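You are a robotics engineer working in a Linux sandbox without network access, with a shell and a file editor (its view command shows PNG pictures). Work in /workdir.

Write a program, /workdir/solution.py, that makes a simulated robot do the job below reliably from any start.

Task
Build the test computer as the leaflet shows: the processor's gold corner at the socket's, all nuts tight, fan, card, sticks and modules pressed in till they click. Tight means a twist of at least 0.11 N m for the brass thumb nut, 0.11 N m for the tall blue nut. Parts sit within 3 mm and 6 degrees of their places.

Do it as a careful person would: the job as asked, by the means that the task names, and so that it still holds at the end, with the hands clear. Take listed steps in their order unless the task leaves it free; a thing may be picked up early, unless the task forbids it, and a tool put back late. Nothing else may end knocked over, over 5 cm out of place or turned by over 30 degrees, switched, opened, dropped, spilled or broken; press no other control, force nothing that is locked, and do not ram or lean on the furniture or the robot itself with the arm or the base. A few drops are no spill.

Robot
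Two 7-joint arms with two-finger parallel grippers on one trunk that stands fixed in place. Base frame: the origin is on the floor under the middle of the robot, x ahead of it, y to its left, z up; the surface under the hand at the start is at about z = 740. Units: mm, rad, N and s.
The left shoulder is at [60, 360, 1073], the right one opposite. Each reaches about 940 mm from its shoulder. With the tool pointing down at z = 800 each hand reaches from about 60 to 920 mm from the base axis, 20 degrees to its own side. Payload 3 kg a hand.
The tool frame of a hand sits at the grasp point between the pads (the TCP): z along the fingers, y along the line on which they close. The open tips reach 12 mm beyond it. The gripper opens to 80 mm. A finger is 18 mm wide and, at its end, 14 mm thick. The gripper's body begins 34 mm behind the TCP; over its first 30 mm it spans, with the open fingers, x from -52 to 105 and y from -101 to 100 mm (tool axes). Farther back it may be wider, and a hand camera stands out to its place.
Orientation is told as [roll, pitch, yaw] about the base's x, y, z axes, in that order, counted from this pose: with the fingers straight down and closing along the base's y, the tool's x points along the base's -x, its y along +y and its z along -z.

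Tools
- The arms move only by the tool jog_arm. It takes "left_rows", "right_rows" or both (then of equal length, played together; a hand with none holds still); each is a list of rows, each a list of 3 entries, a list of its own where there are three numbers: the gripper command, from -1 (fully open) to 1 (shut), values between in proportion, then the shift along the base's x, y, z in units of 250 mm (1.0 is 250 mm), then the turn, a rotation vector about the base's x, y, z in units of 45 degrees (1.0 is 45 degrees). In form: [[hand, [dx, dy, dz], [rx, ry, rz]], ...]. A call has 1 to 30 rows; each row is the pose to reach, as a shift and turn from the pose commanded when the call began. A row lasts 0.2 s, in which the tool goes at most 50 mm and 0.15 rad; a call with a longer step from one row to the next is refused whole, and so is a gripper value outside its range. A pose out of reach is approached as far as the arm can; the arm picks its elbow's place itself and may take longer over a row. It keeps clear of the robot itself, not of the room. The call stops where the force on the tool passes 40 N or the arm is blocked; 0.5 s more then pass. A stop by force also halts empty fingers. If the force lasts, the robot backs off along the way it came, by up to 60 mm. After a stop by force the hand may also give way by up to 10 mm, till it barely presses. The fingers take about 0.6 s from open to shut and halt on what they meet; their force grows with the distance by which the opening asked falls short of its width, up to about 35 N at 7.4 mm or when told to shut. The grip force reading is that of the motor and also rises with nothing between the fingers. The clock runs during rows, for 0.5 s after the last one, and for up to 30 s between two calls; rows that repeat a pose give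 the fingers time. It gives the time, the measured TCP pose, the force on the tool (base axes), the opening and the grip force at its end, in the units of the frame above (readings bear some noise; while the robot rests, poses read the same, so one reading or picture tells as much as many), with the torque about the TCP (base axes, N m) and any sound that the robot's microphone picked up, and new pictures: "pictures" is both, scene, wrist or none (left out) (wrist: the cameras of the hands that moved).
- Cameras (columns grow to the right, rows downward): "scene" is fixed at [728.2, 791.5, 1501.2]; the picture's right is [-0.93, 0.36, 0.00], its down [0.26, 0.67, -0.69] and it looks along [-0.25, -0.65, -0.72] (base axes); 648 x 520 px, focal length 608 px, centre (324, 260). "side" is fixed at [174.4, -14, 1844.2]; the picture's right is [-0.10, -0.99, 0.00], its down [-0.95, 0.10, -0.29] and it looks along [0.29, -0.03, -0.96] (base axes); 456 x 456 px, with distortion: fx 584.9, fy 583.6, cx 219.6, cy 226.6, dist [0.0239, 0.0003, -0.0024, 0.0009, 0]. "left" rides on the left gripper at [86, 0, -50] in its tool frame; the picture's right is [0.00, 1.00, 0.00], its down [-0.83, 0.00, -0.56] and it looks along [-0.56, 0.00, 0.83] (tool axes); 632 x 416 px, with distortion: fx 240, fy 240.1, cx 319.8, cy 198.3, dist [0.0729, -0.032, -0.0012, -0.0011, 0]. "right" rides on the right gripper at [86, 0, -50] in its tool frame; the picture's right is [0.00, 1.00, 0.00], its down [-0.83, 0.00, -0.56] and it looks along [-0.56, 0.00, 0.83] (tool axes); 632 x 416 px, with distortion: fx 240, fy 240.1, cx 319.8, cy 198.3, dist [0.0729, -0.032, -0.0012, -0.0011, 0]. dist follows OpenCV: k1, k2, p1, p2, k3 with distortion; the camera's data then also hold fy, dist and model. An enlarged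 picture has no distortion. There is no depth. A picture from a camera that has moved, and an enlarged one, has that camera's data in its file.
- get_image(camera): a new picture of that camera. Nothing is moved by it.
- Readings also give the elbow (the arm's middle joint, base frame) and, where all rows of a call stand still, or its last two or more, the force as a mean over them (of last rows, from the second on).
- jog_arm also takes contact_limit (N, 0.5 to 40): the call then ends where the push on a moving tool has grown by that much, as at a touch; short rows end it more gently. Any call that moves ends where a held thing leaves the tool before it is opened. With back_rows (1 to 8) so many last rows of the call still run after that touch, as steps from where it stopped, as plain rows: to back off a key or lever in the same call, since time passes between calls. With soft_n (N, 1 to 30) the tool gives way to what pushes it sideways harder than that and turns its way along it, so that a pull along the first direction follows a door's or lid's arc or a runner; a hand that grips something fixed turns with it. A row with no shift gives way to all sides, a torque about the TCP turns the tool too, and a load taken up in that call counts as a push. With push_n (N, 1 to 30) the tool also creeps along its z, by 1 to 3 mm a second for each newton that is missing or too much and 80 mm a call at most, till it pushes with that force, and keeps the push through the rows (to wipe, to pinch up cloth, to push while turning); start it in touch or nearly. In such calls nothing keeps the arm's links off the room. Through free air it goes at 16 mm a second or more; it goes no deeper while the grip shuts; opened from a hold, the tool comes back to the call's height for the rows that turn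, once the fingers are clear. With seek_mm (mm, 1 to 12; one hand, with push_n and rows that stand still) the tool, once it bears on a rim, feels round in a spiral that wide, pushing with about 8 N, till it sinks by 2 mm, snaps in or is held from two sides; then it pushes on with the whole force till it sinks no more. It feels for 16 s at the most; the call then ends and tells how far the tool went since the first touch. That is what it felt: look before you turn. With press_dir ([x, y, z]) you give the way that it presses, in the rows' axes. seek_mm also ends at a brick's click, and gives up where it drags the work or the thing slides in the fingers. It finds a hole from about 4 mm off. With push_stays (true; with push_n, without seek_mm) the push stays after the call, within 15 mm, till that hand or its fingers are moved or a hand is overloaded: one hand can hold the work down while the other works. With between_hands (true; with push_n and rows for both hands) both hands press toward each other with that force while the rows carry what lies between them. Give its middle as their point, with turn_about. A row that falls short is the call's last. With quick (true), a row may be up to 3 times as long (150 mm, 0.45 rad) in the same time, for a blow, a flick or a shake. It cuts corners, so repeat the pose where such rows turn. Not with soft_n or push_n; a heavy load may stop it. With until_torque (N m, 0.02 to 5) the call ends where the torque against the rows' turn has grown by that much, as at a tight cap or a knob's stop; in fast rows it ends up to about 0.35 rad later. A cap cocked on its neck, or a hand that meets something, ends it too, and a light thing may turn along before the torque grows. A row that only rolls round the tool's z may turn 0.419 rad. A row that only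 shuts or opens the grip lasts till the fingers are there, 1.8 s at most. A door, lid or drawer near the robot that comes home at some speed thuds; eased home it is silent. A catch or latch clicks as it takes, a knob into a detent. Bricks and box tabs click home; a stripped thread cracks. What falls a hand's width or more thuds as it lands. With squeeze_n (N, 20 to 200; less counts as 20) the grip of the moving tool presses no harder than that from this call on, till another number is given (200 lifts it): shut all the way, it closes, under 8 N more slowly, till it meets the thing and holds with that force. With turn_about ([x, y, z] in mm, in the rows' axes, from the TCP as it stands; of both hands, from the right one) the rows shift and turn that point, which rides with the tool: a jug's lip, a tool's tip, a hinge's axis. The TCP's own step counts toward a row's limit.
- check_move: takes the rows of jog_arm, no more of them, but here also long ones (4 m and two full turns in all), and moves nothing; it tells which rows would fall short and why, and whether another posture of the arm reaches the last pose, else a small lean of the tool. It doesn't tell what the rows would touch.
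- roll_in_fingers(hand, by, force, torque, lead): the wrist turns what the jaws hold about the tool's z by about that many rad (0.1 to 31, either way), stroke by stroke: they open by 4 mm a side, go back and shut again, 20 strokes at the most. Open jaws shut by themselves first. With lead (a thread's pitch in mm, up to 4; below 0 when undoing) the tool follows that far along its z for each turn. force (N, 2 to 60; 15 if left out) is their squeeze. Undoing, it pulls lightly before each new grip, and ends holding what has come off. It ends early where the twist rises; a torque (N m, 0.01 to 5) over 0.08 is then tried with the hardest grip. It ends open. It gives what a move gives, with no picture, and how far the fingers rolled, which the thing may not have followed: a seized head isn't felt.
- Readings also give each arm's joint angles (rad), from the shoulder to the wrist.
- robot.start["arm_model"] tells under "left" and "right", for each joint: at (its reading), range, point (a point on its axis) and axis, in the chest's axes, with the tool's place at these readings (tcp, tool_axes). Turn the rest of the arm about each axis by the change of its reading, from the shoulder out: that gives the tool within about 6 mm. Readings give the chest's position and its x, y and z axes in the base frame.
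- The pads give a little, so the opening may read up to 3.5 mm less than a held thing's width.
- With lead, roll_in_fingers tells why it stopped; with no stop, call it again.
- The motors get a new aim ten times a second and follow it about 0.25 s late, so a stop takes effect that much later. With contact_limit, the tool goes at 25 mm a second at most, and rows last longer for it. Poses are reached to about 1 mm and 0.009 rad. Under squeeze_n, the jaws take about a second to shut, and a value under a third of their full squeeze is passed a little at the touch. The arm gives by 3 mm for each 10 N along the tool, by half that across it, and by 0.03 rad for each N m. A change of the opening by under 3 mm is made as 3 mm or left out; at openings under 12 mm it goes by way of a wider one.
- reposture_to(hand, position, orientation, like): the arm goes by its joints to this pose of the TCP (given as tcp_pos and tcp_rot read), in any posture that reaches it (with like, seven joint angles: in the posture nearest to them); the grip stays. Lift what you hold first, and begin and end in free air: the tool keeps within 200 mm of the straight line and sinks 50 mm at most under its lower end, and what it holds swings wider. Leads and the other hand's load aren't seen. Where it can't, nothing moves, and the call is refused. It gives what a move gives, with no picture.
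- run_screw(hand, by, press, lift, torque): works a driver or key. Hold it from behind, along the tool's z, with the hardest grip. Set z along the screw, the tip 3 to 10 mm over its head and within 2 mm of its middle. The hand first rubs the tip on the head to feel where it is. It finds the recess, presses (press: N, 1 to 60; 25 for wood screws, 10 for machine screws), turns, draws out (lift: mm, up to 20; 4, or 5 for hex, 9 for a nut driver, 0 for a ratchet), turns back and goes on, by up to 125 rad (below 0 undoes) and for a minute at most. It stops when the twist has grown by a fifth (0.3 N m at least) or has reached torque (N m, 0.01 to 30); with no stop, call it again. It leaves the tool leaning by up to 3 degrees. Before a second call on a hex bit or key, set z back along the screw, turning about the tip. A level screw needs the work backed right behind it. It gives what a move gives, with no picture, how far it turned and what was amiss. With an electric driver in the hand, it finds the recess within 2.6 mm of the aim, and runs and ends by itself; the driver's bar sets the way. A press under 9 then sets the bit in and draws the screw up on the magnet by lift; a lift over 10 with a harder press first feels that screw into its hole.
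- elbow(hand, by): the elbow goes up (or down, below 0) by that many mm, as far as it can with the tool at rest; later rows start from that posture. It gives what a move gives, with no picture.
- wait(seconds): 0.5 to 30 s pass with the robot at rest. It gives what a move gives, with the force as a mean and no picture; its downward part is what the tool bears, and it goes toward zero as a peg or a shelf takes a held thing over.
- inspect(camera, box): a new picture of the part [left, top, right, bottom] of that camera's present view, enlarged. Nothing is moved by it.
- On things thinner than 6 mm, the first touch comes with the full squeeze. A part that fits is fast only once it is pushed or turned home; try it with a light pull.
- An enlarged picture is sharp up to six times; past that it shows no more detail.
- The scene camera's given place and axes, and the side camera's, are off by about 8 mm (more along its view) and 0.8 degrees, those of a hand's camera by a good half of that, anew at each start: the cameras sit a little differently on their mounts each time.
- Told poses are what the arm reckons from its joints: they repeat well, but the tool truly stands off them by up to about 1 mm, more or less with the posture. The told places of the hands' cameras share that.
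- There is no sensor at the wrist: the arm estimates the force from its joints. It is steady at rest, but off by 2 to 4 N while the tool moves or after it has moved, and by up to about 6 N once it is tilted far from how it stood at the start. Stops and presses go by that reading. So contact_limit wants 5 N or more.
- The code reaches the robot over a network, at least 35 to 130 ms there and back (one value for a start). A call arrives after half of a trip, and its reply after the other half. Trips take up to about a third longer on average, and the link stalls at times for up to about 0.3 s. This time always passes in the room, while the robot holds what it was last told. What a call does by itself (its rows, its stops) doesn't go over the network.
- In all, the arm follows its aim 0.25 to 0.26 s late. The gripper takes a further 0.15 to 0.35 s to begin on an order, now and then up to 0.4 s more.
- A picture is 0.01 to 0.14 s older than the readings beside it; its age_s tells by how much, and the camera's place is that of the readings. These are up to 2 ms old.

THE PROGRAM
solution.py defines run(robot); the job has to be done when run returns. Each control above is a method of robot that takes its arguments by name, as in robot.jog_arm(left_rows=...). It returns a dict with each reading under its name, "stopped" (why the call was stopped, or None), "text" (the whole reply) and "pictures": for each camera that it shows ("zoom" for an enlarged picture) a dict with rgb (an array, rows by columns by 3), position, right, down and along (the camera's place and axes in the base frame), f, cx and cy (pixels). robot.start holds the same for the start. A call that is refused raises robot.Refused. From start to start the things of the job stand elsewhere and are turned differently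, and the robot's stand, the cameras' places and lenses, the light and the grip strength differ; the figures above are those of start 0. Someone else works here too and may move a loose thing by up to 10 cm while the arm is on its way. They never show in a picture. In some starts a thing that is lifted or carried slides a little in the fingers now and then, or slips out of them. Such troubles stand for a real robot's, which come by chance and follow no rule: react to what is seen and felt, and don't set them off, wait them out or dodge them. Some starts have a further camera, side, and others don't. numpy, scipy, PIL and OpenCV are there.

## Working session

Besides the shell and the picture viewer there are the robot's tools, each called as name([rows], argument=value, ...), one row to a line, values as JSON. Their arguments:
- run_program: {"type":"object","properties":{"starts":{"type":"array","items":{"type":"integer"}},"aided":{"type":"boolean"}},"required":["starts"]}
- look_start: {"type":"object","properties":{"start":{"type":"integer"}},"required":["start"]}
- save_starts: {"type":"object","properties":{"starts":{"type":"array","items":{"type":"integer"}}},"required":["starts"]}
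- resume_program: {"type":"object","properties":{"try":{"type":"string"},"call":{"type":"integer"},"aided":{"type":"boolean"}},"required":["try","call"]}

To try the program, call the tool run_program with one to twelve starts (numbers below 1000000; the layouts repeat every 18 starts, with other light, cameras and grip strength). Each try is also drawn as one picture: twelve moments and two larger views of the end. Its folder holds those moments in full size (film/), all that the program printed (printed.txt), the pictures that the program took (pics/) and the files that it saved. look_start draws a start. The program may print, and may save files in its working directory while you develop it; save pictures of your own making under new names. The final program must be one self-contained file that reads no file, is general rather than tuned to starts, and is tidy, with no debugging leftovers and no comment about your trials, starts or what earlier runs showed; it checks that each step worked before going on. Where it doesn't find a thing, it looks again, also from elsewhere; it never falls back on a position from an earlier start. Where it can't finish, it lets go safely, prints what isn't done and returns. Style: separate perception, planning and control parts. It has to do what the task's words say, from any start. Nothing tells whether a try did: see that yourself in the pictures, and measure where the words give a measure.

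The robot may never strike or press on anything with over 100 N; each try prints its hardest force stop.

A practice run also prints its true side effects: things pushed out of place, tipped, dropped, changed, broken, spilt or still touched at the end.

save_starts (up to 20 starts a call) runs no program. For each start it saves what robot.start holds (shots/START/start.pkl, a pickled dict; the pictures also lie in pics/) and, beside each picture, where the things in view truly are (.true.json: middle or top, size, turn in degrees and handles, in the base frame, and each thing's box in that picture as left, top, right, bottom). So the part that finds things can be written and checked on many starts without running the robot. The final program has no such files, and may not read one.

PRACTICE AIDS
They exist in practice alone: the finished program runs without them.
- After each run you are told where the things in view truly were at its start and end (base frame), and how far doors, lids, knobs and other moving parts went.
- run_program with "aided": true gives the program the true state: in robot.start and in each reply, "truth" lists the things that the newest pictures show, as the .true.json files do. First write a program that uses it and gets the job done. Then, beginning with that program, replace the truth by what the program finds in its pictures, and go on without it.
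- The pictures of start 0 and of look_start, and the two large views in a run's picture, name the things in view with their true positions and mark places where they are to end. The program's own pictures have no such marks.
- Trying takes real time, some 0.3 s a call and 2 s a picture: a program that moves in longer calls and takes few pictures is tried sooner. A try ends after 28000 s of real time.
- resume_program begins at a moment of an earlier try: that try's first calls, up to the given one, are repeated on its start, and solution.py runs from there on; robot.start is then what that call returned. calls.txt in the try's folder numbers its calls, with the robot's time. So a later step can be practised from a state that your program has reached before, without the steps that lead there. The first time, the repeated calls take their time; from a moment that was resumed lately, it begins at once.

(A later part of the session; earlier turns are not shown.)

```bash
cd /workdir; cat src/54_handling.py; cat dev/hook.py dev/watch.sh dev/lg.sh dev/sub.py
```

```text
# ---------------------------------------------------------------------------
# Control: moving, taking and fitting parts
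# ---------------------------------------------------------------------------

REST_POSES = {'left': tool_pose((620, 480, 1040)), 'right': tool_pose((620, -360, 1040))}
TOUCH_N, FEEL_N, PRESS_N = 6, 8, 30
THREAD_PITCH = 0.8
PRYING = 0.45


class Handling:
    """What the hands can do with the parts."""

    def __init__(self, link, hands, scene):
        self.link, self.hands, self.scene = link, hands, scene
        self.planner = Planner(scene, {side: hand.arm for side, hand in hands.items()})

    # Moving and looking

    def travel(self, hand, target, load=None, opening=None):
        """Go to a pose over all that stands in the way; the other hand makes room first."""
        for other in self.hands.values():
            if other is not hand and length(other.position - REST_POSES[other.side][:3, 3]) > 20:
                self.follow_route(other, REST_POSES[other.side])
        self.planner.busy_side = hand.side
        self.follow_route(hand, target, load, opening)

    def follow_route(self, hand, target, load=None, opening=None):
        points = [body_skin()[::3], finger_skin(OPEN, 40.0, 0.0)[::3]]
        if load:
            points.append(carry(load.pose, load.thing.kind.skin))
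        passage = self.planner.setting(load and load.thing).passage(
            hand.side, hand.joints, hand.aim, target, np.vstack(points), bool(load))
        rise, *stops = passage.stops[1:]
        if opening is not None:
            if length((rise - hand.aim)[:2, 3]) < 1 and length(turn_between(rise, hand.aim)) < 1:
                self.move(hand, rise)
            hand.opening = opening
        self.move(hand, rise, *stops, load=load)
        if passage.onward:
            hand.take_posture(passage.onward[0], passage.posture)
            self.move(hand, *passage.onward, load=load)

    def move(self, hand, *targets, load=None, **options):
        """A move through free air, which has to arrive."""
        reply = hand.go(*targets, **options)
        if load and not load.held:
            raise Trouble(f'the {load.thing.kind.name} slipped out of the fingers')
        if length(hand.position - targets[-1][:3, 3]) > 4 or length(turn_between(hand.pose, targets[-1])) > 3:
            raise Trouble(f'the {hand.side} hand did not arrive: {reply["stopped"] or "out of reach"}')

    def look_at(self, target, distance, **wishes):
        """Bring a camera to bear on a point; gives its hand."""
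        stance = self.planner.setting().vantage(np.asarray(target, float), distance, **wishes)
        if stance.side is None:
            raise Trouble('no camera gets to see that place')
        self.travel(self.hands[stance.side], stance.tool, opening=OPEN)
        return self.hands[stance.side]

    def look_around(self, hand):
        self.scene.take_in(hand.view(), hand.view)

    def check_build(self, hand, place=None, load=None):
        if not measure_build(hand, self.scene, place, load):
            raise BuildMoved('the build is not where it was')

    # Taking and putting

    def carry_out(self, transfer):
        hand = self.hands[transfer.pick.side]
        if transfer.place is BOARD_PLACE:
            self.travel(hand, shift(-60, 0, 120) @ transfer.put.tool, opening=OPEN)
            self.check_build(hand)
        load = self.pick(hand, transfer)
        try:
            self.move(hand, shift(z=16) @ hand.aim, load=load, step=5)
            if transfer.place:
                self.seat(load, transfer.place, transfer.put.part)
            else:
                self.set_down(load, transfer.put.part)
        except Trouble:
            self.planner.shunned += [transfer.pick, transfer.put]
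            self.put_back(load)
            raise

    def pick(self, hand, transfer):
        """Measure a part from close by and shut the fingers on it."""
        thing, hold, stance = transfer.thing, transfer.hold, transfer.pick
        relief = self.planner.setting().relief
        outlook = lookout(stance.tool)
        self.planner.shunned.append(stance)
        self.travel(hand, shift(z=max(0.0, 8 - relief.sinking(outlook, hold.fingers, 4))) @ outlook,
                    opening=min(OPEN, hold.opening + 16))
        before = thing.pose
        if not find_again(hand, self.scene, thing):
            self.scene.things.remove(thing)
            self.look_around(hand)
            raise Trouble(f'the {thing.kind.name} is not where it was')
        pose = thing.pose @ inverse(before) @ stance.part
        tool = pose @ hold.tool
        blocked = -self.planner.setting(thing).relief.sinking(tool, hold.fingers, 0)
        if blocked > 1.5:
            raise Trouble(f'there is no room for the hand at the {thing.kind.name}')
        tool = shift(z=max(0.0, blocked)) @ tool
        hand.opening = hold.opening
        self.move(hand, shift(z=45) @ tool, *[shift(z=26) @ tool] * 2)
        hand.go(tool, step=5, contact_limit=10)
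        if hand.position[2] - tool[2, 3] > 2.5:
            raise Trouble(f'the fingers met something at the {thing.kind.name}')
        hand.set_fingers(0)
        if not -3.5 < hand.width - hold.pinch.width < 1.5:
            hand.set_fingers(hold.opening)
            raise Trouble(f'the fingers did not get the {thing.kind.name}')
        self.planner.shunned.pop()
        return Load(hand, thing, hold, pose)

    def lower(self, load, goal, entry):
        """Bring a part down toward its goal till it touches; gives how far above that it is."""
        hand, tool = load.hand, goal @ inverse(load.pose)
        start = shift(z=entry + 4) @ tool
        sinking = self.planner.setting(load.thing).relief.sinking(start, load.hold.fingers)
        if sinking < -1:
            raise Trouble(f'there is no room to put the {load.thing.kind.name}')
        self.move(hand, start, start, load=load, step=20)
        hand.go(shift(z=-np.clip(sinking + 1.5, 0, entry + 6.5)) @ start, step=3, contact_limit=TOUCH_N)
        return self.height(load, goal)

    def height(self, load, goal):
        if not load.held:
            raise Trouble(f'the {load.thing.kind.name} slipped out of the fingers')
        return (load.hand.pose @ load.pose)[2, 3] - goal[2, 3]

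    def let_go(self, load):
        hand = load.hand
        load.thing.pose = hand.pose @ load.pose
        hand.set_fingers(load.hold.opening)
        self.withdraw(hand)

    def withdraw(self, hand):
        """Up from the work, to where the camera sees it well."""
        work = hand.aim
        self.move(hand, *[shift(z=28) @ work] * 2, lookout(work), step=14)

    def set_down(self, load, goal, entry=4.0):
        """Put a part on the bench, or back into its holder."""
        self.travel(load.hand, shift(z=entry + 25) @ goal @ inverse(load.pose), load)
        load.update()
        if self.lower(load, goal, entry) > 6:
            raise Trouble(f'the {load.thing.kind.name} met something on its way down')
        self.let_go(load)
        load.thing.pose = at_height(load.thing.pose, goal[2, 3])
        if not find_again(load.hand, self.scene, load.thing):
            self.scene.things.remove(load.thing)
            self.look_around(load.hand)

    def put_back(self, load):
        """After a trouble: return the part to where it came from, or else forget where it is."""
        if load.held:
            try:
                self.set_down(load, load.origin, 12.0)
            except Trouble:
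                if load.held:
                    load.hand.go(at_height(load.hand.aim, TABLE), step=5, contact_limit=TOUCH_N)
        if load.hand.opening == 0:
            load.hand.set_fingers(load.hold.opening)
            self.scene.things.remove(load.thing)
            self.scene.lost_at = load.hand.position

    def seat(self, load, place, planned):
        """Bring a part onto its stud or into its slot, press it if it is held for that, and let go."""
        hand, thing, clicks = load.hand, load.thing, self.link.clicks
        spin = inverse(self.planner.goal(place)) @ planned
        hover = shift(z=place.entry + 32)
        self.travel(hand, hover @ self.scene.pose_of(place) @ spin @ inverse(load.pose), load)
        for _ in range(3):
            for _ in range(3):
                if load.update() > 3:
                    self.move(hand, hover @ self.scene.pose_of(place) @ spin @ inverse(load.pose), load=load)
                else:
                    break
            if place is not BOARD_PLACE:
                self.check_build(hand, place, load)
            goal = self.scene.pose_of(place) @ spin
            height = self.lower(load, goal, place.entry)
            presses = place.fixing == 'press' and length(load.hold.pinch.spot[:2]) < 5
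            if self.link.clicks == clicks and (presses or height > place.inside):
                hand.jog([hand.aim] * 2, push_n=PRESS_N if presses else FEEL_N, seek_mm=3, press_dir=[0, 0, -1])
                height = self.height(load, goal)
            if height <= place.inside or self.link.clicks > clicks:
                break
            self.move(hand, shift(z=12) @ hand.aim, hover @ goal @ inverse(load.pose), load=load, step=10)
        else:
            raise Trouble(f'the {thing.kind.name} does not go in')
        thing.place, thing.done = place, place.fixing == 'press' and self.link.clicks > clicks
        self.let_go(load)
        self.check_seated(hand, thing)

    def check_seated(self, hand, thing):
        """Look whether a part that was just let go is in its place; if not, it counts as loose again."""
        place = thing.place
        merit, pose = measure_seated(hand, self.scene, thing, place.entry + 4)
        off = inverse(self.scene.pose_of(place)) @ pose
        highest = place.entry if place.fixing else 2.5
        fits = merit > STILL_THERE and length(off[:2, 3]) < 2.5 and off[2, 3] < highest and angle_between(off[:3, 2], UP) < 5
        if fits or thing.done:
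            thing.done = thing.done or not place.fixing
            thing.pose = pose if place is BOARD_PLACE or not thing.done else at_height(pose, pose[2, 3] - off[2, 3])
            return
        thing.place, thing.pose = None, pose
        if merit <= STILL_THERE:
            self.scene.things.remove(thing)
            self.scene.lost_at = hand.position
        raise Trouble(f'the {thing.kind.name} is not in its place')

    # Making fast

    def press_home(self, thing):
        """Press a part that stands in its slot with shut fingers, till it clicks."""
        stance, clicks = self.planner.setting(thing).crowning(thing), self.link.clicks
        if stance.side is None:
            raise Trouble(f'no hand gets to press the {thing.kind.name}')
        hand, before = self.hands[stance.side], self.scene.base.pose
        self.planner.shunned.append(stance)
        self.travel(hand, shift(z=45) @ stance.tool, opening=0.0)
        self.check_build(hand, thing.place)
        tool = self.scene.base.pose @ inverse(before) @ stance.tool
        self.move(hand, *[shift(z=thing.place.entry + 6) @ tool] * 2, step=20)
        hand.go(shift(z=-2) @ tool, step=3, contact_limit=TOUCH_N)
        for _ in range(2):
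            if self.link.clicks == clicks:
                hand.jog([hand.aim] * 8, push_n=PRESS_N, press_dir=[0, 0, -1])
        thing.done = self.link.clicks > clicks
        hand.go(shift(z=10) @ hand.aim, step=5)
        hand.opening = 40.0
        self.withdraw(hand)
        self.check_seated(hand, thing)
        if not thing.done:
            raise Trouble(f'the {thing.kind.name} did not click')

    def screw_home(self, nut):
        """Turn a nut that sits on its stud, stroke by stroke, till it is tight."""
        sweep = self.planner.setting(nut).sweep(nut)
        if sweep.cost == np.inf:
            raise Trouble(f'no hand gets to turn the {nut.kind.name}')
        hand = self.hands[sweep.side]
        outlook = shift(z=LOOK_BACK - 10) @ Turning(hand, sweep, self.scene.pose_of(nut.place), 0.0).tool(sweep.first)
        self.travel(hand, outlook, opening=sweep.hold.opening)
        self.check_build(hand, nut.place)
        self.check_seated(hand, nut)
        turning = Turning(hand, sweep, self.scene.pose_of(nut.place), self.standing_out(nut))
        self.move(hand, *[shift(z=22) @ turning.tool(sweep.first)] * 2)
        hand.go(turning.tool(sweep.first), step=5, contact_limit=10)
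        try:
            tight = turning.tighten()
        finally:
            hand.set_fingers(sweep.hold.opening)
        self.withdraw(hand)
        self.check_build(hand, nut.place)
        self.check_seated(hand, nut)
        nut.done = tight and self.standing_out(nut) < 2.5
        if not nut.done:
            raise Trouble(f'the {nut.kind.name} is not tight')

    def standing_out(self, thing):
        return max(0.0, (thing.pose - self.scene.pose_of(thing.place))[2, 3])


class Turning:
    """A hand at work on a nut, which is thought to stand so high above its seat."""

    def __init__(self, hand, sweep, seat, height):
        self.hand, self.sweep, self.seat, self.height = hand, sweep, seat[:3, 3], height
        self.span = sweep.first - sweep.last

    def tool(self, yaw):
        return shift(*self.seat + self.height * UP) @ turn(z=yaw) @ self.sweep.hold.tool

    def arc(self, start, end):
        step = 22.5 if lean_of(self.sweep.hold.tool) < 0.5 else 8.0
        return np.linspace(start, end, int(np.ceil(abs(end - start) / step)) + 1)

    def regrip(self, yaw):
        """The rows that let go at this yaw, turn back and take the nut anew."""
        back = [(self.tool(yaw), self.sweep.hold.opening) for yaw in self.arc(yaw, self.sweep.first)]
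        return back + [(back[-1][0], 0.0)]

    def play(self, rows):
        """Play rows that end with the fingers shut on the nut."""
        for start in range(0, len(rows), 30):
            stopped = self.hand.jog(*zip(*rows[start:start + 30]))['stopped']
            if stopped:
                raise Trouble(f'the turning was stopped: {stopped}')
        if abs(self.hand.width - self.sweep.hold.pinch.width + 1) > 2.5:
            raise Trouble('the fingers lost the nut')

    def screw(self, turns):
        rows, yaws = [], self.arc(self.sweep.first, self.sweep.last)
        for _ in range(int(round(turns * 360 / self.span))):
            for yaw in yaws[1:]:
                self.height = max(0.0, self.height - THREAD_PITCH * (yaws[0] - yaws[1]) / 360)
                rows.append((self.tool(yaw), 0.0))
            rows += self.regrip(yaws[-1])
        self.play(rows)

    def slips(self):
        """Whether the nut stands against the full grip, so that its corners pry the pads apart."""
        widths, yaws = [self.hand.width], self.sweep.first - np.arange(8, 41, 8)
        for yaw in yaws:
            self.play([(self.tool(yaw), 0.0)])
            widths.append(self.hand.width)
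        self.play(self.regrip(yaws[-1]))
        return (widths - np.minimum.accumulate(widths)).max() > PRYING

    def tighten(self):
        self.play([(self.hand.aim, 0.0)] * 2)
        self.screw(self.height / THREAD_PITCH)
        for _ in range(8):
            if self.slips():
                return True
            self.screw(0.75)
        return False




# ---- development hooks (not part of the final program) ----
import pickle as _pk, os as _os, time as _time, sys as _sys, json as _json
np.set_printoptions(precision=2,suppress=True,linewidth=200)
cv2.setNumThreads(1)
_LOG=open('log.txt','a',buffering=1); _N=[0,0]; _os.makedirs('views',exist_ok=True); _T0=_time.time()
def dbg(*a): print(' '.join(' '.join(map(str,(f'[{_N[1]}]',*a))).split()),file=_LOG)
def six(T): return np.r_[T[:3,3],Rotation.from_matrix(T[:3,:3]).as_rotvec(degrees=True)]
def tl(T): return f'({T[0,3]:.0f},{T[1,3]:.0f},{T[2,3]:.0f} y{heading(T[:3,1])-90:.0f} p{np.degrees(np.arcsin(np.clip(T[2,0],-1,1))):.0f})'
_call=Link.call; _S=['left']; _G={}
def _logged(self,control,**kw):
    try: r=_call(self,control,**kw)
    except Trouble as e: dbg('REFUSED',e); raise
    _N[1]+=1; _G['link']=self
    if control not in('inspect','wait'):
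        side=kw.get('hand') or ('left' if 'left_rows' in kw else 'right' if 'right_rows' in kw else _S[0]); _S[0]=side
        o={k:v for k,v in kw.items() if not k.endswith('rows') and k not in('pictures','hand','press_dir')}
        rows=kw.get(side+'_rows')
        extra=[l for l in r['text'].split('\n') if l.strip() and 'joints allow' not in l and not l.startswith(('time_s','left_','right_','chest','truth'))]
        if side+'_tcp_pos' in r:
            x=' | '.join(extra)
            for u,w in(('the force on the tool changed by as much as was asked','TOUCH'),("; the commanded pose now lies on the row's line, as far along as the tool got",''),('; the commanded pose is now the measured one',''),(' (left hand)',''),(' (right hand)',''),('stopped in ',''),('tool went since the first touch','went'),('it sank and bears again, or is held from two sides','SANK/HELD')): x=x.replace(u,w)
            f=lambda v,n=1:' '.join(f'{t:.{n}f}' for t in v)
            print(f'[{_N[1]}]',side[0],'' if rows else control,f'{len(rows)}r g{40*(1-rows[-1][0]):.0f}' if rows else '',' '.join(f'{k[:7]}={v}' for k,v in o.items()),'>',f(r[side+'_tcp_pos']),'|',f(np.degrees(r[side+'_tcp_rot'])),'| F',f(r[side+'_ft_force'],0),'T',f(r[side+'_wrist_torque'],2),'w',r[side+'_grip_width'],'E',f(r[side+'_elbow'][1:],0),x[:400],file=_LOG)
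    return r
Link.call=_logged
_snap=Hand.snap
def _kept(self,points=None):
    p=_snap(self,points); _N[0]+=1
    f=_sys._getframe(2); tag=f.f_code.co_name
    if tag.startswith('<'): tag=f.f_back.f_code.co_name
    d={k:p[k] for k in('f','cx','cy','position','right','down','along')}
    sc=_G.get('scene')
    d.update(png=cv2.imencode('.jpg',p['rgb'],[1,97,cv2.IMWRITE_JPEG_SAMPLING_FACTOR,cv2.IMWRITE_JPEG_SAMPLING_FACTOR_444])[1],cam=self.side,pose=self.pose,mount=self.mount,balance=self.balance,w=self.width,tag=tag,call=_N[1],truth=self.link.readings.get('truth'),state=sc and _state(sc))
    _pk.dump(d,open(f'views/{_N[0]:03d}.pkl','wb'))
    return p
Hand.snap=_kept
_PL=[FRAME_PLACE]+[p for ps in STEPS for p in ps]
def _state(sc): return dict(tray=sc.tray,seen=np.packbits(sc.seen),things=[(t.kind.name,t.pose,_PL.index(t.place) if t.place else None,t.done) for t in sc.things])
def _restore(d):
    sc=Scene(d['tray']); sc.seen=np.unpackbits(d['seen'])[:len(sc.seen)]>0
    for n,pose,pl,done in d['things']:
        t=Thing(next(k for k in KINDS if k.name==n),pose); t.place=None if pl is None else _PL[pl]; t.done=done; sc.things.append(t)
    return sc
def _wrap(owner,name,after,before=None):
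    get=(lambda:owner[name]) if isinstance(owner,dict) else (lambda:getattr(owner,name)); f=get()
    def g(*a,**k):
        b=before(*a,**k) if before else None
        r=f(*a,**k); after(r,b,*a,**k); return r
    owner.__setitem__(name,g) if isinstance(owner,dict) else setattr(owner,name,g)
_g=globals(); _nop=lambda *a,**k:None
_wrap(Scene,'__init__',lambda r,b,s,tray:(_G.update(scene=s),dbg('tray',six(tray))))
_wrap(Hand,'calibrate',lambda r,b,h:dbg('calib',h.side,round(r,2),six(inverse(CAMERA_MOUNT)@h.mount),h.balance))
_wrap(_g,'identify',lambda r,b,v,kind,*a:dbg('id',f'v{_N[0]}',kind.name,round(r[0],2),r[1][:3,3].round(1),'yaw',round(heading(r[1][:3,1])-90),'tilt',round(angle_between(r[1][:3,2],UP))))
_wrap(_g,'judge',lambda r,b,*a:_G.update(merit=r[0]))
_wrap(_g,'fit_shape',lambda r,b,*a,**k:_G.update(score=r[1]))
_wrap(_g,'find_again',lambda r,b,h,sc,t:dbg('again',f'v{_N[0]}',t.kind.name,r,round(_G['merit'],2),'d',(t.pose-b)[:3,3].round(1),turn_between(b,t.pose).round(1)),lambda h,sc,t:t.pose)
_wrap(_g,'measure_build',lambda r,b,h,sc,*a:dbg('build',f'v{_N[0]}',r,round(_G['score'],2),six(sc.base.pose),'d',(sc.base.pose-b)[:2,3]),lambda h,sc,*a:sc.base.pose)
_wrap(_g,'measure_seated',lambda r,b,h,sc,t,*a:dbg('seated',f'v{_N[0]}',t.kind.name,round(r[0],2),six(inverse(min(alike(t.kind,sc.pose_of(t.place)),key=lambda p:length(turn_between(p,r[1]))))@r[1]).round(1)))
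_wrap(Load,'sight',lambda r,b,s,*a:dbg('sight',f'v{_N[0]}',s.thing.kind.name,round(r[1],2),six(r[0]@inverse(getattr(s,'first_sight',s.taken))).round(1)))
_wrap(Handling,'height',lambda r,b,s,load,goal:dbg('height',load.thing.kind.name,round(r,1),'xy',((load.hand.pose@load.pose)-goal)[:2,3].round(1)))
_wrap(Turning,'slips',lambda r,b,*a:dbg('proof',r))
_wrap(_g,'find_build',lambda r,b,h,sc:dbg('find_build',r,six(sc.base.pose)))
_wrap(Setting,'sweep',lambda r,b,*a:dbg('sweep',round(r.cost,1),r.side,r.hold and r.hold.tool[2,3],r.first and round(r.first),r.last and round(r.last)))
def _tr(s,t): dbg('TRANSFER',t.thing.kind.name,t.pick.side,round(t.cost,1),tl(t.pick.tool),'->',tl(t.put.tool),'PLACE' if t.place else 'ASIDE',t.hold.tool[:3,3].round(1))
_wrap(Handling,'carry_out',_nop,_tr)
def _adv(job,places):
    dbg('==',places[0].kind.name,len(places),f"sim {job.handling.link.readings['time_s']:.0f} real {_time.time()-_T0:.0f} cpu {_time.process_time():.0f}")
    _pk.dump(dict(scene=_state(job.scene),hands={s:(h.mount,h.balance,h.opening,h.aim) for s,h in job.hands.items()},busy=job.planner.busy_side,searches=job.searches,lost=job.scene.lost_at,
      start={k:v for k,v in job.handling.link.robot.start.items() if k in('arm_model','chest position')},lens={s:h.lens for s,h in job.hands.items()} if not _os.path.exists('states') else None),
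      open((_os.makedirs('states',exist_ok=True) or 'states')+f'/{_N[1]:04d}.pkl','wb'))
_wrap(Job,'advance',_nop,_adv)
_wrap(Job,'recover',_nop,lambda j,t:dbg('TROUBLE',t))
_CFG=_json.load(open('/workdir/dev/cfg.json')); _run=run
def run(robot):
    if 'arm_model' in robot.start:
        if _CFG.get('stop'): STEPS[_CFG['stop']-1:]=[]
        _run(robot)
        if 'scene' in _G: _pk.dump(_state(_G['scene']),open('end.pkl','wb'))
        dbg('END',f"sim {_G['link'].readings['time_s']:.0f} real {_time.time()-_T0:.0f} cpu {_time.process_time():.0f}"); return
    import glob
    folder=glob.glob(f"/workdir/runs/{_CFG['try']}")[0]; files=sorted(glob.glob(folder+'/states/*.pkl'))
    first=_pk.load(open(files[0],'rb')); d=_pk.load(open(f"{folder}/states/{_CFG['call']:04d}.pkl",'rb'))
    robot.start={**first['start'],**robot.start,'pictures':first['lens']}
    link=Link(robot); hands={s:Hand(link,s) for s in('left','right')}
    for s,h in hands.items(): h.mount,h.balance,h.opening,h.aim=d['hands'][s]
    job=Job(link,hands,_restore(d['scene'])); job.planner.busy_side=d['busy']; job.searches=d['searches']; job.scene.lost_at=d['lost']
    if _CFG.get('stop'): STEPS[_CFG['stop']-1:]=[]
    try:
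        for places in STEPS: job.take_step(places)
    except Trouble as e: print('Stopped',e)
    job.finish()
#!/bin/bash
# watch.sh RUN : condensed logs
for d in /workdir/runs/$1*; do echo "#### $(basename $d)"; grep -E "TROUBLE|END|REFUSED|ASIDE" $d/log.txt | cut -c1-130; done
#!/bin/bash
# lg.sh RUN_start from to [width]
awk -F'[][]' -v a=$2 -v b=$3 '$2>=a && $2<=b' /workdir/runs/$1/log.txt | sed -e 's/ T [-0-9. ]* w / w /' | cut -c1-${4:-150}
import os; os.chdir('/workdir/src')
def sub(path, a, b):
    import glob; path=glob.glob(path+'*')[0]
    s=open(path).read(); assert s.count(a)==1,(path,a,s.count(a)); open(path,'w').write(s.replace(a,b))
```

```bash
cd /workdir; dev/lg.sh 022_start73 440 480 170; echo; dev/lg.sh 022_start78 420 460 170
```

```text
[440] r  3r g0 contact=6 > 619.9 -37.9 803.1 | -0.2 -32.8 89.7 | F 1 3 3 w 38.6 E -359 1247 
[440] height processor 0.2 xy [-0. 0.5]
[441] r  3r g48  > 620.2 -37.9 802.2 | 0.3 -32.5 89.4 | F 0 0 1 w 47.6 E -357 1246 
[442] r  6r g48  > 619.9 -38.3 866.7 | 0.3 -32.5 89.4 | F -0 1 -2 w 47.6 E -362 1286 
[444] seated v135 processor 0.62 [-0.1 -0.3 -0.2 0.7 -0.2 0. ]
[444] == heat sink 1 sim 935 real 1298 cpu 121
[444] TRANSFER heat sink right 2.9 (547,-501,762 y-111 p0) -> (620,-37,818 y89 p0) PLACE [ 0. 0. 22.]
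[445] r  28r g80  > 548.9 -485.9 855.4 | -0.2 1.0 -103.8 | F 0 1 -0 w 79.8 E -378 1357 
[446] r  3r g80  > 546.8 -500.9 827.5 | 0.1 0.0 -110.6 | F -0 1 -0 w 79.8 E -379 1344 
[448] again v136 heat sink True 0.73 d [1. 0.9 0. ] [ 0. 0. -0.]
[449] r  3r g64  > 547.6 -500.5 787.7 | 0.0 -0.1 -110.5 | F -1 1 -0 w 63.8 E -382 1323 
[450] r  6r g64 contact=10 > 548.0 -500.4 761.5 | 0.0 -0.1 -110.5 | F -0 1 2 w 63.8 E -385 1307 
[451] r  3r g0  > 547.9 -500.4 761.6 | 0.0 0.0 -110.5 | F 0 1 2 w 55.7 E -385 1308 
[453] sight v137 heat sink 0.73 [ 0. 0.1 -0.6 -0.1 0.3 -0. ]
[454] r  4r g0  > 547.2 -500.3 777.8 | 0.0 -0.1 -110.5 | F 1 1 -4 w 55.7 E -383 1317 
[455] r  28r g0  > 610.2 -101.4 862.6 | 0.0 0.1 62.5 | F -2 2 -2 w 55.7 E -305 1315 
[456] r  4r g0  > 619.8 -36.7 864.0 | -0.2 0.0 90.0 | F 0 1 0 w 55.7 E -290 1291 
[458] sight v138 heat sink 0.73 [ 0.3 -0.5 0.3 -0. -0.1 0.1]
[460] build v140 True 0.68 [619.76 -20.24 783.04 -0.04 0.01 -0.31] d [-0.34 -1.05]
[461] r  3r g0  > 620.3 -37.3 834.0 | -0.1 0.2 93.1 | F -2 1 -1 w 55.7 E -287 1276 
[462] r  28r g0  > 557.7 -438.6 852.6 | 0.0 0.0 -83.5 | F -2 1 -1 w 55.7 E -364 1357 
[463] r  7r g0  > 547.6 -500.3 798.5 | 0.2 -0.1 -110.5 | F -1 2 -1 w 55.7 E -376 1329 
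[465] sight v141 heat sink 0.8 [ 0. -0. 0. 0.2 -0.1 0.1]
[466] r  3r g0  > 547.5 -500.7 777.3 | 0.1 -0.1 -110.5 | F -0 1 -1 w 55.7 E -378 1317 
[467] r  7r g0 contact=6 > 547.6 -500.4 761.5 | 0.1 -0.1 -110.5 | F -0 2 0 w 55.7 E -380 1307 row 7: TOUCH
[467] height heat sink -0.1 xy [ 0. -0.2]
[468] r  3r g64  > 547.6 -500.4 761.4 | 0.1 -0.1 -111.0 | F 1 1 1 w 64.7 E -380 1307 
[469] r  6r g64  > 547.6 -500.1 826.6 | 0.1 -0.1 -111.0 | F 0 2 -1 w 64.7 E -373 1343 
[471] again v142 heat sink True 0.74 d [ 0.2 -0. 0. ] [ 0. 0. -0.4]
[471] TROUBLE the right hand did not arrive: out of reach
[472] r  5r g64 contact=15 > 547.2 -500.0 871.3 | 0.1 -0.1 -111.0 | F 0 1 -2 w 64.7 E -374 1362 
[472] == heat sink 1 sim 984 real 1343 cpu 122
[472] TRANSFER heat sink right 9.2 (548,-501,762 y69 p24) -> (620,-37,817 y87 p23) PLACE [ 0. 0. 22.]
[473] r  10r g80  > 600.0 -159.9 1009.7 | -0.4 0.2 -40.9 | F -0 1 0 w 79.5 E -313 1373 
[474] r reposture_to  positio=[600.0, -160.0, 1010.0] orienta=[0.0, 0.0, 1.2053903086022655] like=[0.35456500739045677, 0.1460807922302652, -4.3495373098570865e-06, 2.046
[475] r  28r g80  > 598.6 -160.2 1396.0 | -0.3 0.1 69.0 | F -1 1 -1 w 79.5 E -288 1322 right hand out of reach, approached as far as the arm can: row 11 (row 11: the arm 
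[476] r  28r g80  > 598.2 -161.0 1396.7 | -0.3 0.1 69.0 | F -1 3 -2 w 79.5 E -287 1321 right hand out of reach, approached as far as the arm can: row 1 (row 1: the arm is
[477] r  28r g80  > 597.4 -161.5 1398.4 | -0.3 0.1 69.0 | F -2 1 -2 w 79.5 E -285 1317 right hand out of reach, approached as far as the arm can: row 1 (row 1: the arm is
[478] r  28r g80  > 596.6 -161.9 1399.0 | -0.3 0.1 69.0 | F -2 0 -2 w 79.5 E -286 1320 right hand out of reach, approached as far as the arm can: row 1 (row 1: the arm is
[479] r  25r g80  > 557.9 -425.5 1446.9 | -0.3 18.8 69.2 | F -1 1 -1 w 79.5 E -349 1333 right hand out of reach, approached as far as the arm can: row 8 (row 8: the arm i
[479] TROUBLE the right hand did not arrive: out of reach
[479] == heat sink 1 sim 1002 real 1356 cpu 124
[479] TRANSFER heat sink right 15.2 (548,-501,762 y69 p24) -> (620,-37,817 y87 p23) PLACE [ 0. 0. 22.]
[480] r  19r g80  > 557.4 -425.6 1447.1 | -0.4 18.7 69.2 | F 0 2 -1 w 79.5 E -347 1340 right hand out of reach, approached as far as the arm can: row 1 (row 1: the arm is
[480] TROUBLE the right hand did not arrive: out of reach
[480] == heat sink 1 sim 1004 real 1359 cpu 126
[480] TRANSFER heat sink right 16.4 (548,-501,762 y-111 p-0) -> (620,-37,817 y87 p0) PLACE [ 0. 0. 22.]

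[420] r  6r g64  > 573.6 -89.8 880.3 | 0.0 31.8 90.5 | F 0 -1 -0 w 63.8 E -237 1305 stops so far: 1, the hardest at 40 N
[422] seated v131 heat sink 0.83 [-0.5 1. 0.1 -0.2 -0. 0. ]
[422] == blue nut 2 sim 895 real 1292 cpu 102
[422] TRANSFER blue nut left 18.6 (361,-135,754 y-104 p45) -> (575,-39,840 y-134 p-36) PLACE [-2.6 0. 30.6]
[423] r  14r g64  > 619.7 -359.9 1040.1 | 0.2 0.2 -0.2 | F 2 0 -1 w 63.8 E -357 1383 stops so far: 1, the hardest at 40 N
[424] l  20r g43  > 360.0 -136.7 818.9 | 0.0 45.5 -103.4 | F -1 -1 0 w 42.9 E 105 1220 stops so far: 1, the hardest at 40 N
[426] again v132 blue nut True 0.82 d [ 0.8 -0. 0. ] [-0. 0. -0.1]
[427] l  3r g27  > 361.6 -135.5 779.2 | 0.1 45.4 -103.8 | F 1 2 2 w 27.0 E 97 1199 stops so far: 1, the hardest at 40 N
[428] l  6r g27 contact=10 > 361.5 -134.9 754.7 | 0.2 45.5 -103.6 | F 1 2 6 w 27.0 E 91 1183 stops so far: 1, the hardest at 40 N
[429] l  3r g0  > 360.7 -135.8 755.0 | 0.1 45.6 -103.8 | F -3 2 8 w 17.9 E 91 1182 stops so far: 1, the hardest at 40 N
[431] sight v133 blue nut 0.82 [ 0.3 0. -0.9 -0.5 0.1 0.4]
[432] l  4r g0  > 361.5 -135.5 769.0 | 0.2 45.5 -103.6 | F 0 2 -0 w 17.9 E 94 1192 stops so far: 1, the hardest at 40 N
[433] l  17r g0  > 575.4 -38.1 877.1 | -0.1 -37.0 -135.9 | F -1 1 0 w 17.9 E 321 1248 stops so far: 1, the hardest at 40 N
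[435] sight v134 blue nut 0.94 [ 0.7 0.3 0.3 -0.1 0.8 -0. ]
[437] build v136 True 0.69 [573.75 -70.59 782.69 -0.02 0.01 0.18] d [0.35 1.52]
[438] l  3r g0  > 576.9 -38.6 844.3 | -0.2 -38.4 -138.7 | F -2 -2 -2 w 17.9 E 317 1223 stops so far: 1, the hardest at 40 N
[439] l  19r g0  > 361.5 -136.7 791.7 | 0.1 45.7 -103.7 | F -0 0 3 w 16.7 E 99 1204 stops so far: 1, the hardest at 40 N
[441] sight v137 blue nut 0.78 [ 1.5 -0.3 -0.6 0.9 -2.4 -0.3]
[442] l  3r g0  > 360.8 -136.3 768.8 | -0.1 48.0 -103.7 | F 0 -0 4 w 16.7 E 89 1182 stops so far: 1, the hardest at 40 N
[443] l  6r g0 contact=6 > 361.5 -136.0 754.6 | -0.1 48.0 -103.7 | F -1 0 3 w 16.7 E 86 1172 stops so far: 1, the hardest at 40 N | row 6: TOUCH
[443] height blue nut 1.1 xy [0.3 0.5]
[444] l  3r g27  > 361.4 -136.0 754.6 | -0.1 48.0 -103.7 | F -1 0 2 w 27.0 E 86 1172 stops so far: 1, the hardest at 40 N
[445] l  6r g27  > 361.1 -135.8 819.9 | -0.1 47.9 -103.7 | F 2 1 -0 w 27.0 E 101 1213 stops so far: 1, the hardest at 40 N
[447] again v138 blue nut True 0.8 d [-1.1 0.1 0. ] [-0. 0. 0.8]
[447] TROUBLE the left hand did not arrive: out of reach
[448] l  5r g27 contact=15 > 361.5 -136.2 864.4 | -0.1 47.9 -103.7 | F 0 0 1 w 27.0 E 111 1235 stops so far: 1, the hardest at 40 N
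[448] == blue nut 2 sim 940 real 1337 cpu 107
[448] TRANSFER blue nut left 25.7 (361,-134,754 y-103 p42) -> (577,-40,837 y-163 p-36) PLACE [-2.9 0. 30.4]
[449] l  2r g43  > 360.9 -134.7 818.9 | 0.2 41.7 -102.7 | F 0 0 1 w 42.9 E 115 1233 stops so far: 1, the hardest at 40 N
[451] again v139 blue nut True 0.86 d [ 0. -0.2 0. ] [0. 0. 0.1]
[452] l  3r g27  > 361.2 -134.7 779.7 | 0.1 41.7 -102.7 | F 0 0 -1 w 27.0 E 106 1210 stops so far: 1, the hardest at 40 N
[453] l  6r g27 contact=10 > 360.8 -135.5 754.9 | -0.4 41.5 -103.0 | F -1 -1 7 w 27.0 E 100 1195 stops so far: 1, the hardest at 40 N
[454] l  3r g0  > 361.2 -135.8 754.8 | -0.2 41.5 -102.9 | F 1 -1 7 w 16.7 E 100 1195 stops so far: 1, the hardest at 40 N
[456] sight v140 blue nut 0.82 [-0.5 -0.1 0.2 -0. 0.8 -0.1]
[457] l  4r g0  > 361.1 -134.9 770.2 | -0.3 41.5 -103.0 | F 1 -0 -1 w 16.7 E 104 1205 stops so far: 1, the hardest at 40 N
[458] l  21r g0  > 577.4 -40.2 870.1 | -0.1 -49.2 -169.0 | F 0 -1 1 w 16.7 E 262 1137 stops so far: 1, the hardest at 40 N
[459] l  21r g0  > 361.4 -136.2 791.3 | 0.2 41.2 -102.6 | F 0 0 4 w 16.7 E 109 1218 stops so far: 1, the hardest at 40 N
```

```bash
cd /workdir; ls runs/022_start73; grep -E "^ *(455|456|461)[ :.]" runs/022_start73/calls.txt | cut -c1-600; head -3 runs/022_start73/calls.txt | cut -c1-300; grep -n "40 N" runs/022_start78/log.txt | head -1 | cut -c1-400
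```

```text
calls.txt
end.pkl
film.png
log.txt
printed.txt
solution.py
states
views
455 958.8 s jog_arm
456 960.3 s jog_arm
461 963.4 s jog_arm
1 2.2 s jog_arm
2 4.8 s jog_arm
3 6.0 s wait
101:[124] r  2r g0 push_n=8 seek_mm=3 > 497.9 25.2 781.2 | 0.1 -3.6 90.2 | F 2 -1 1 T 0.08 0.10 0.01 w 12.5 E -248 1285 the right went: [-0.7, -1.7, -25.7] | stops so far: 1, the hardest at 40 N | row 2: the force on the tool passed its limit at 40 N (the readings are from after the stop)
```

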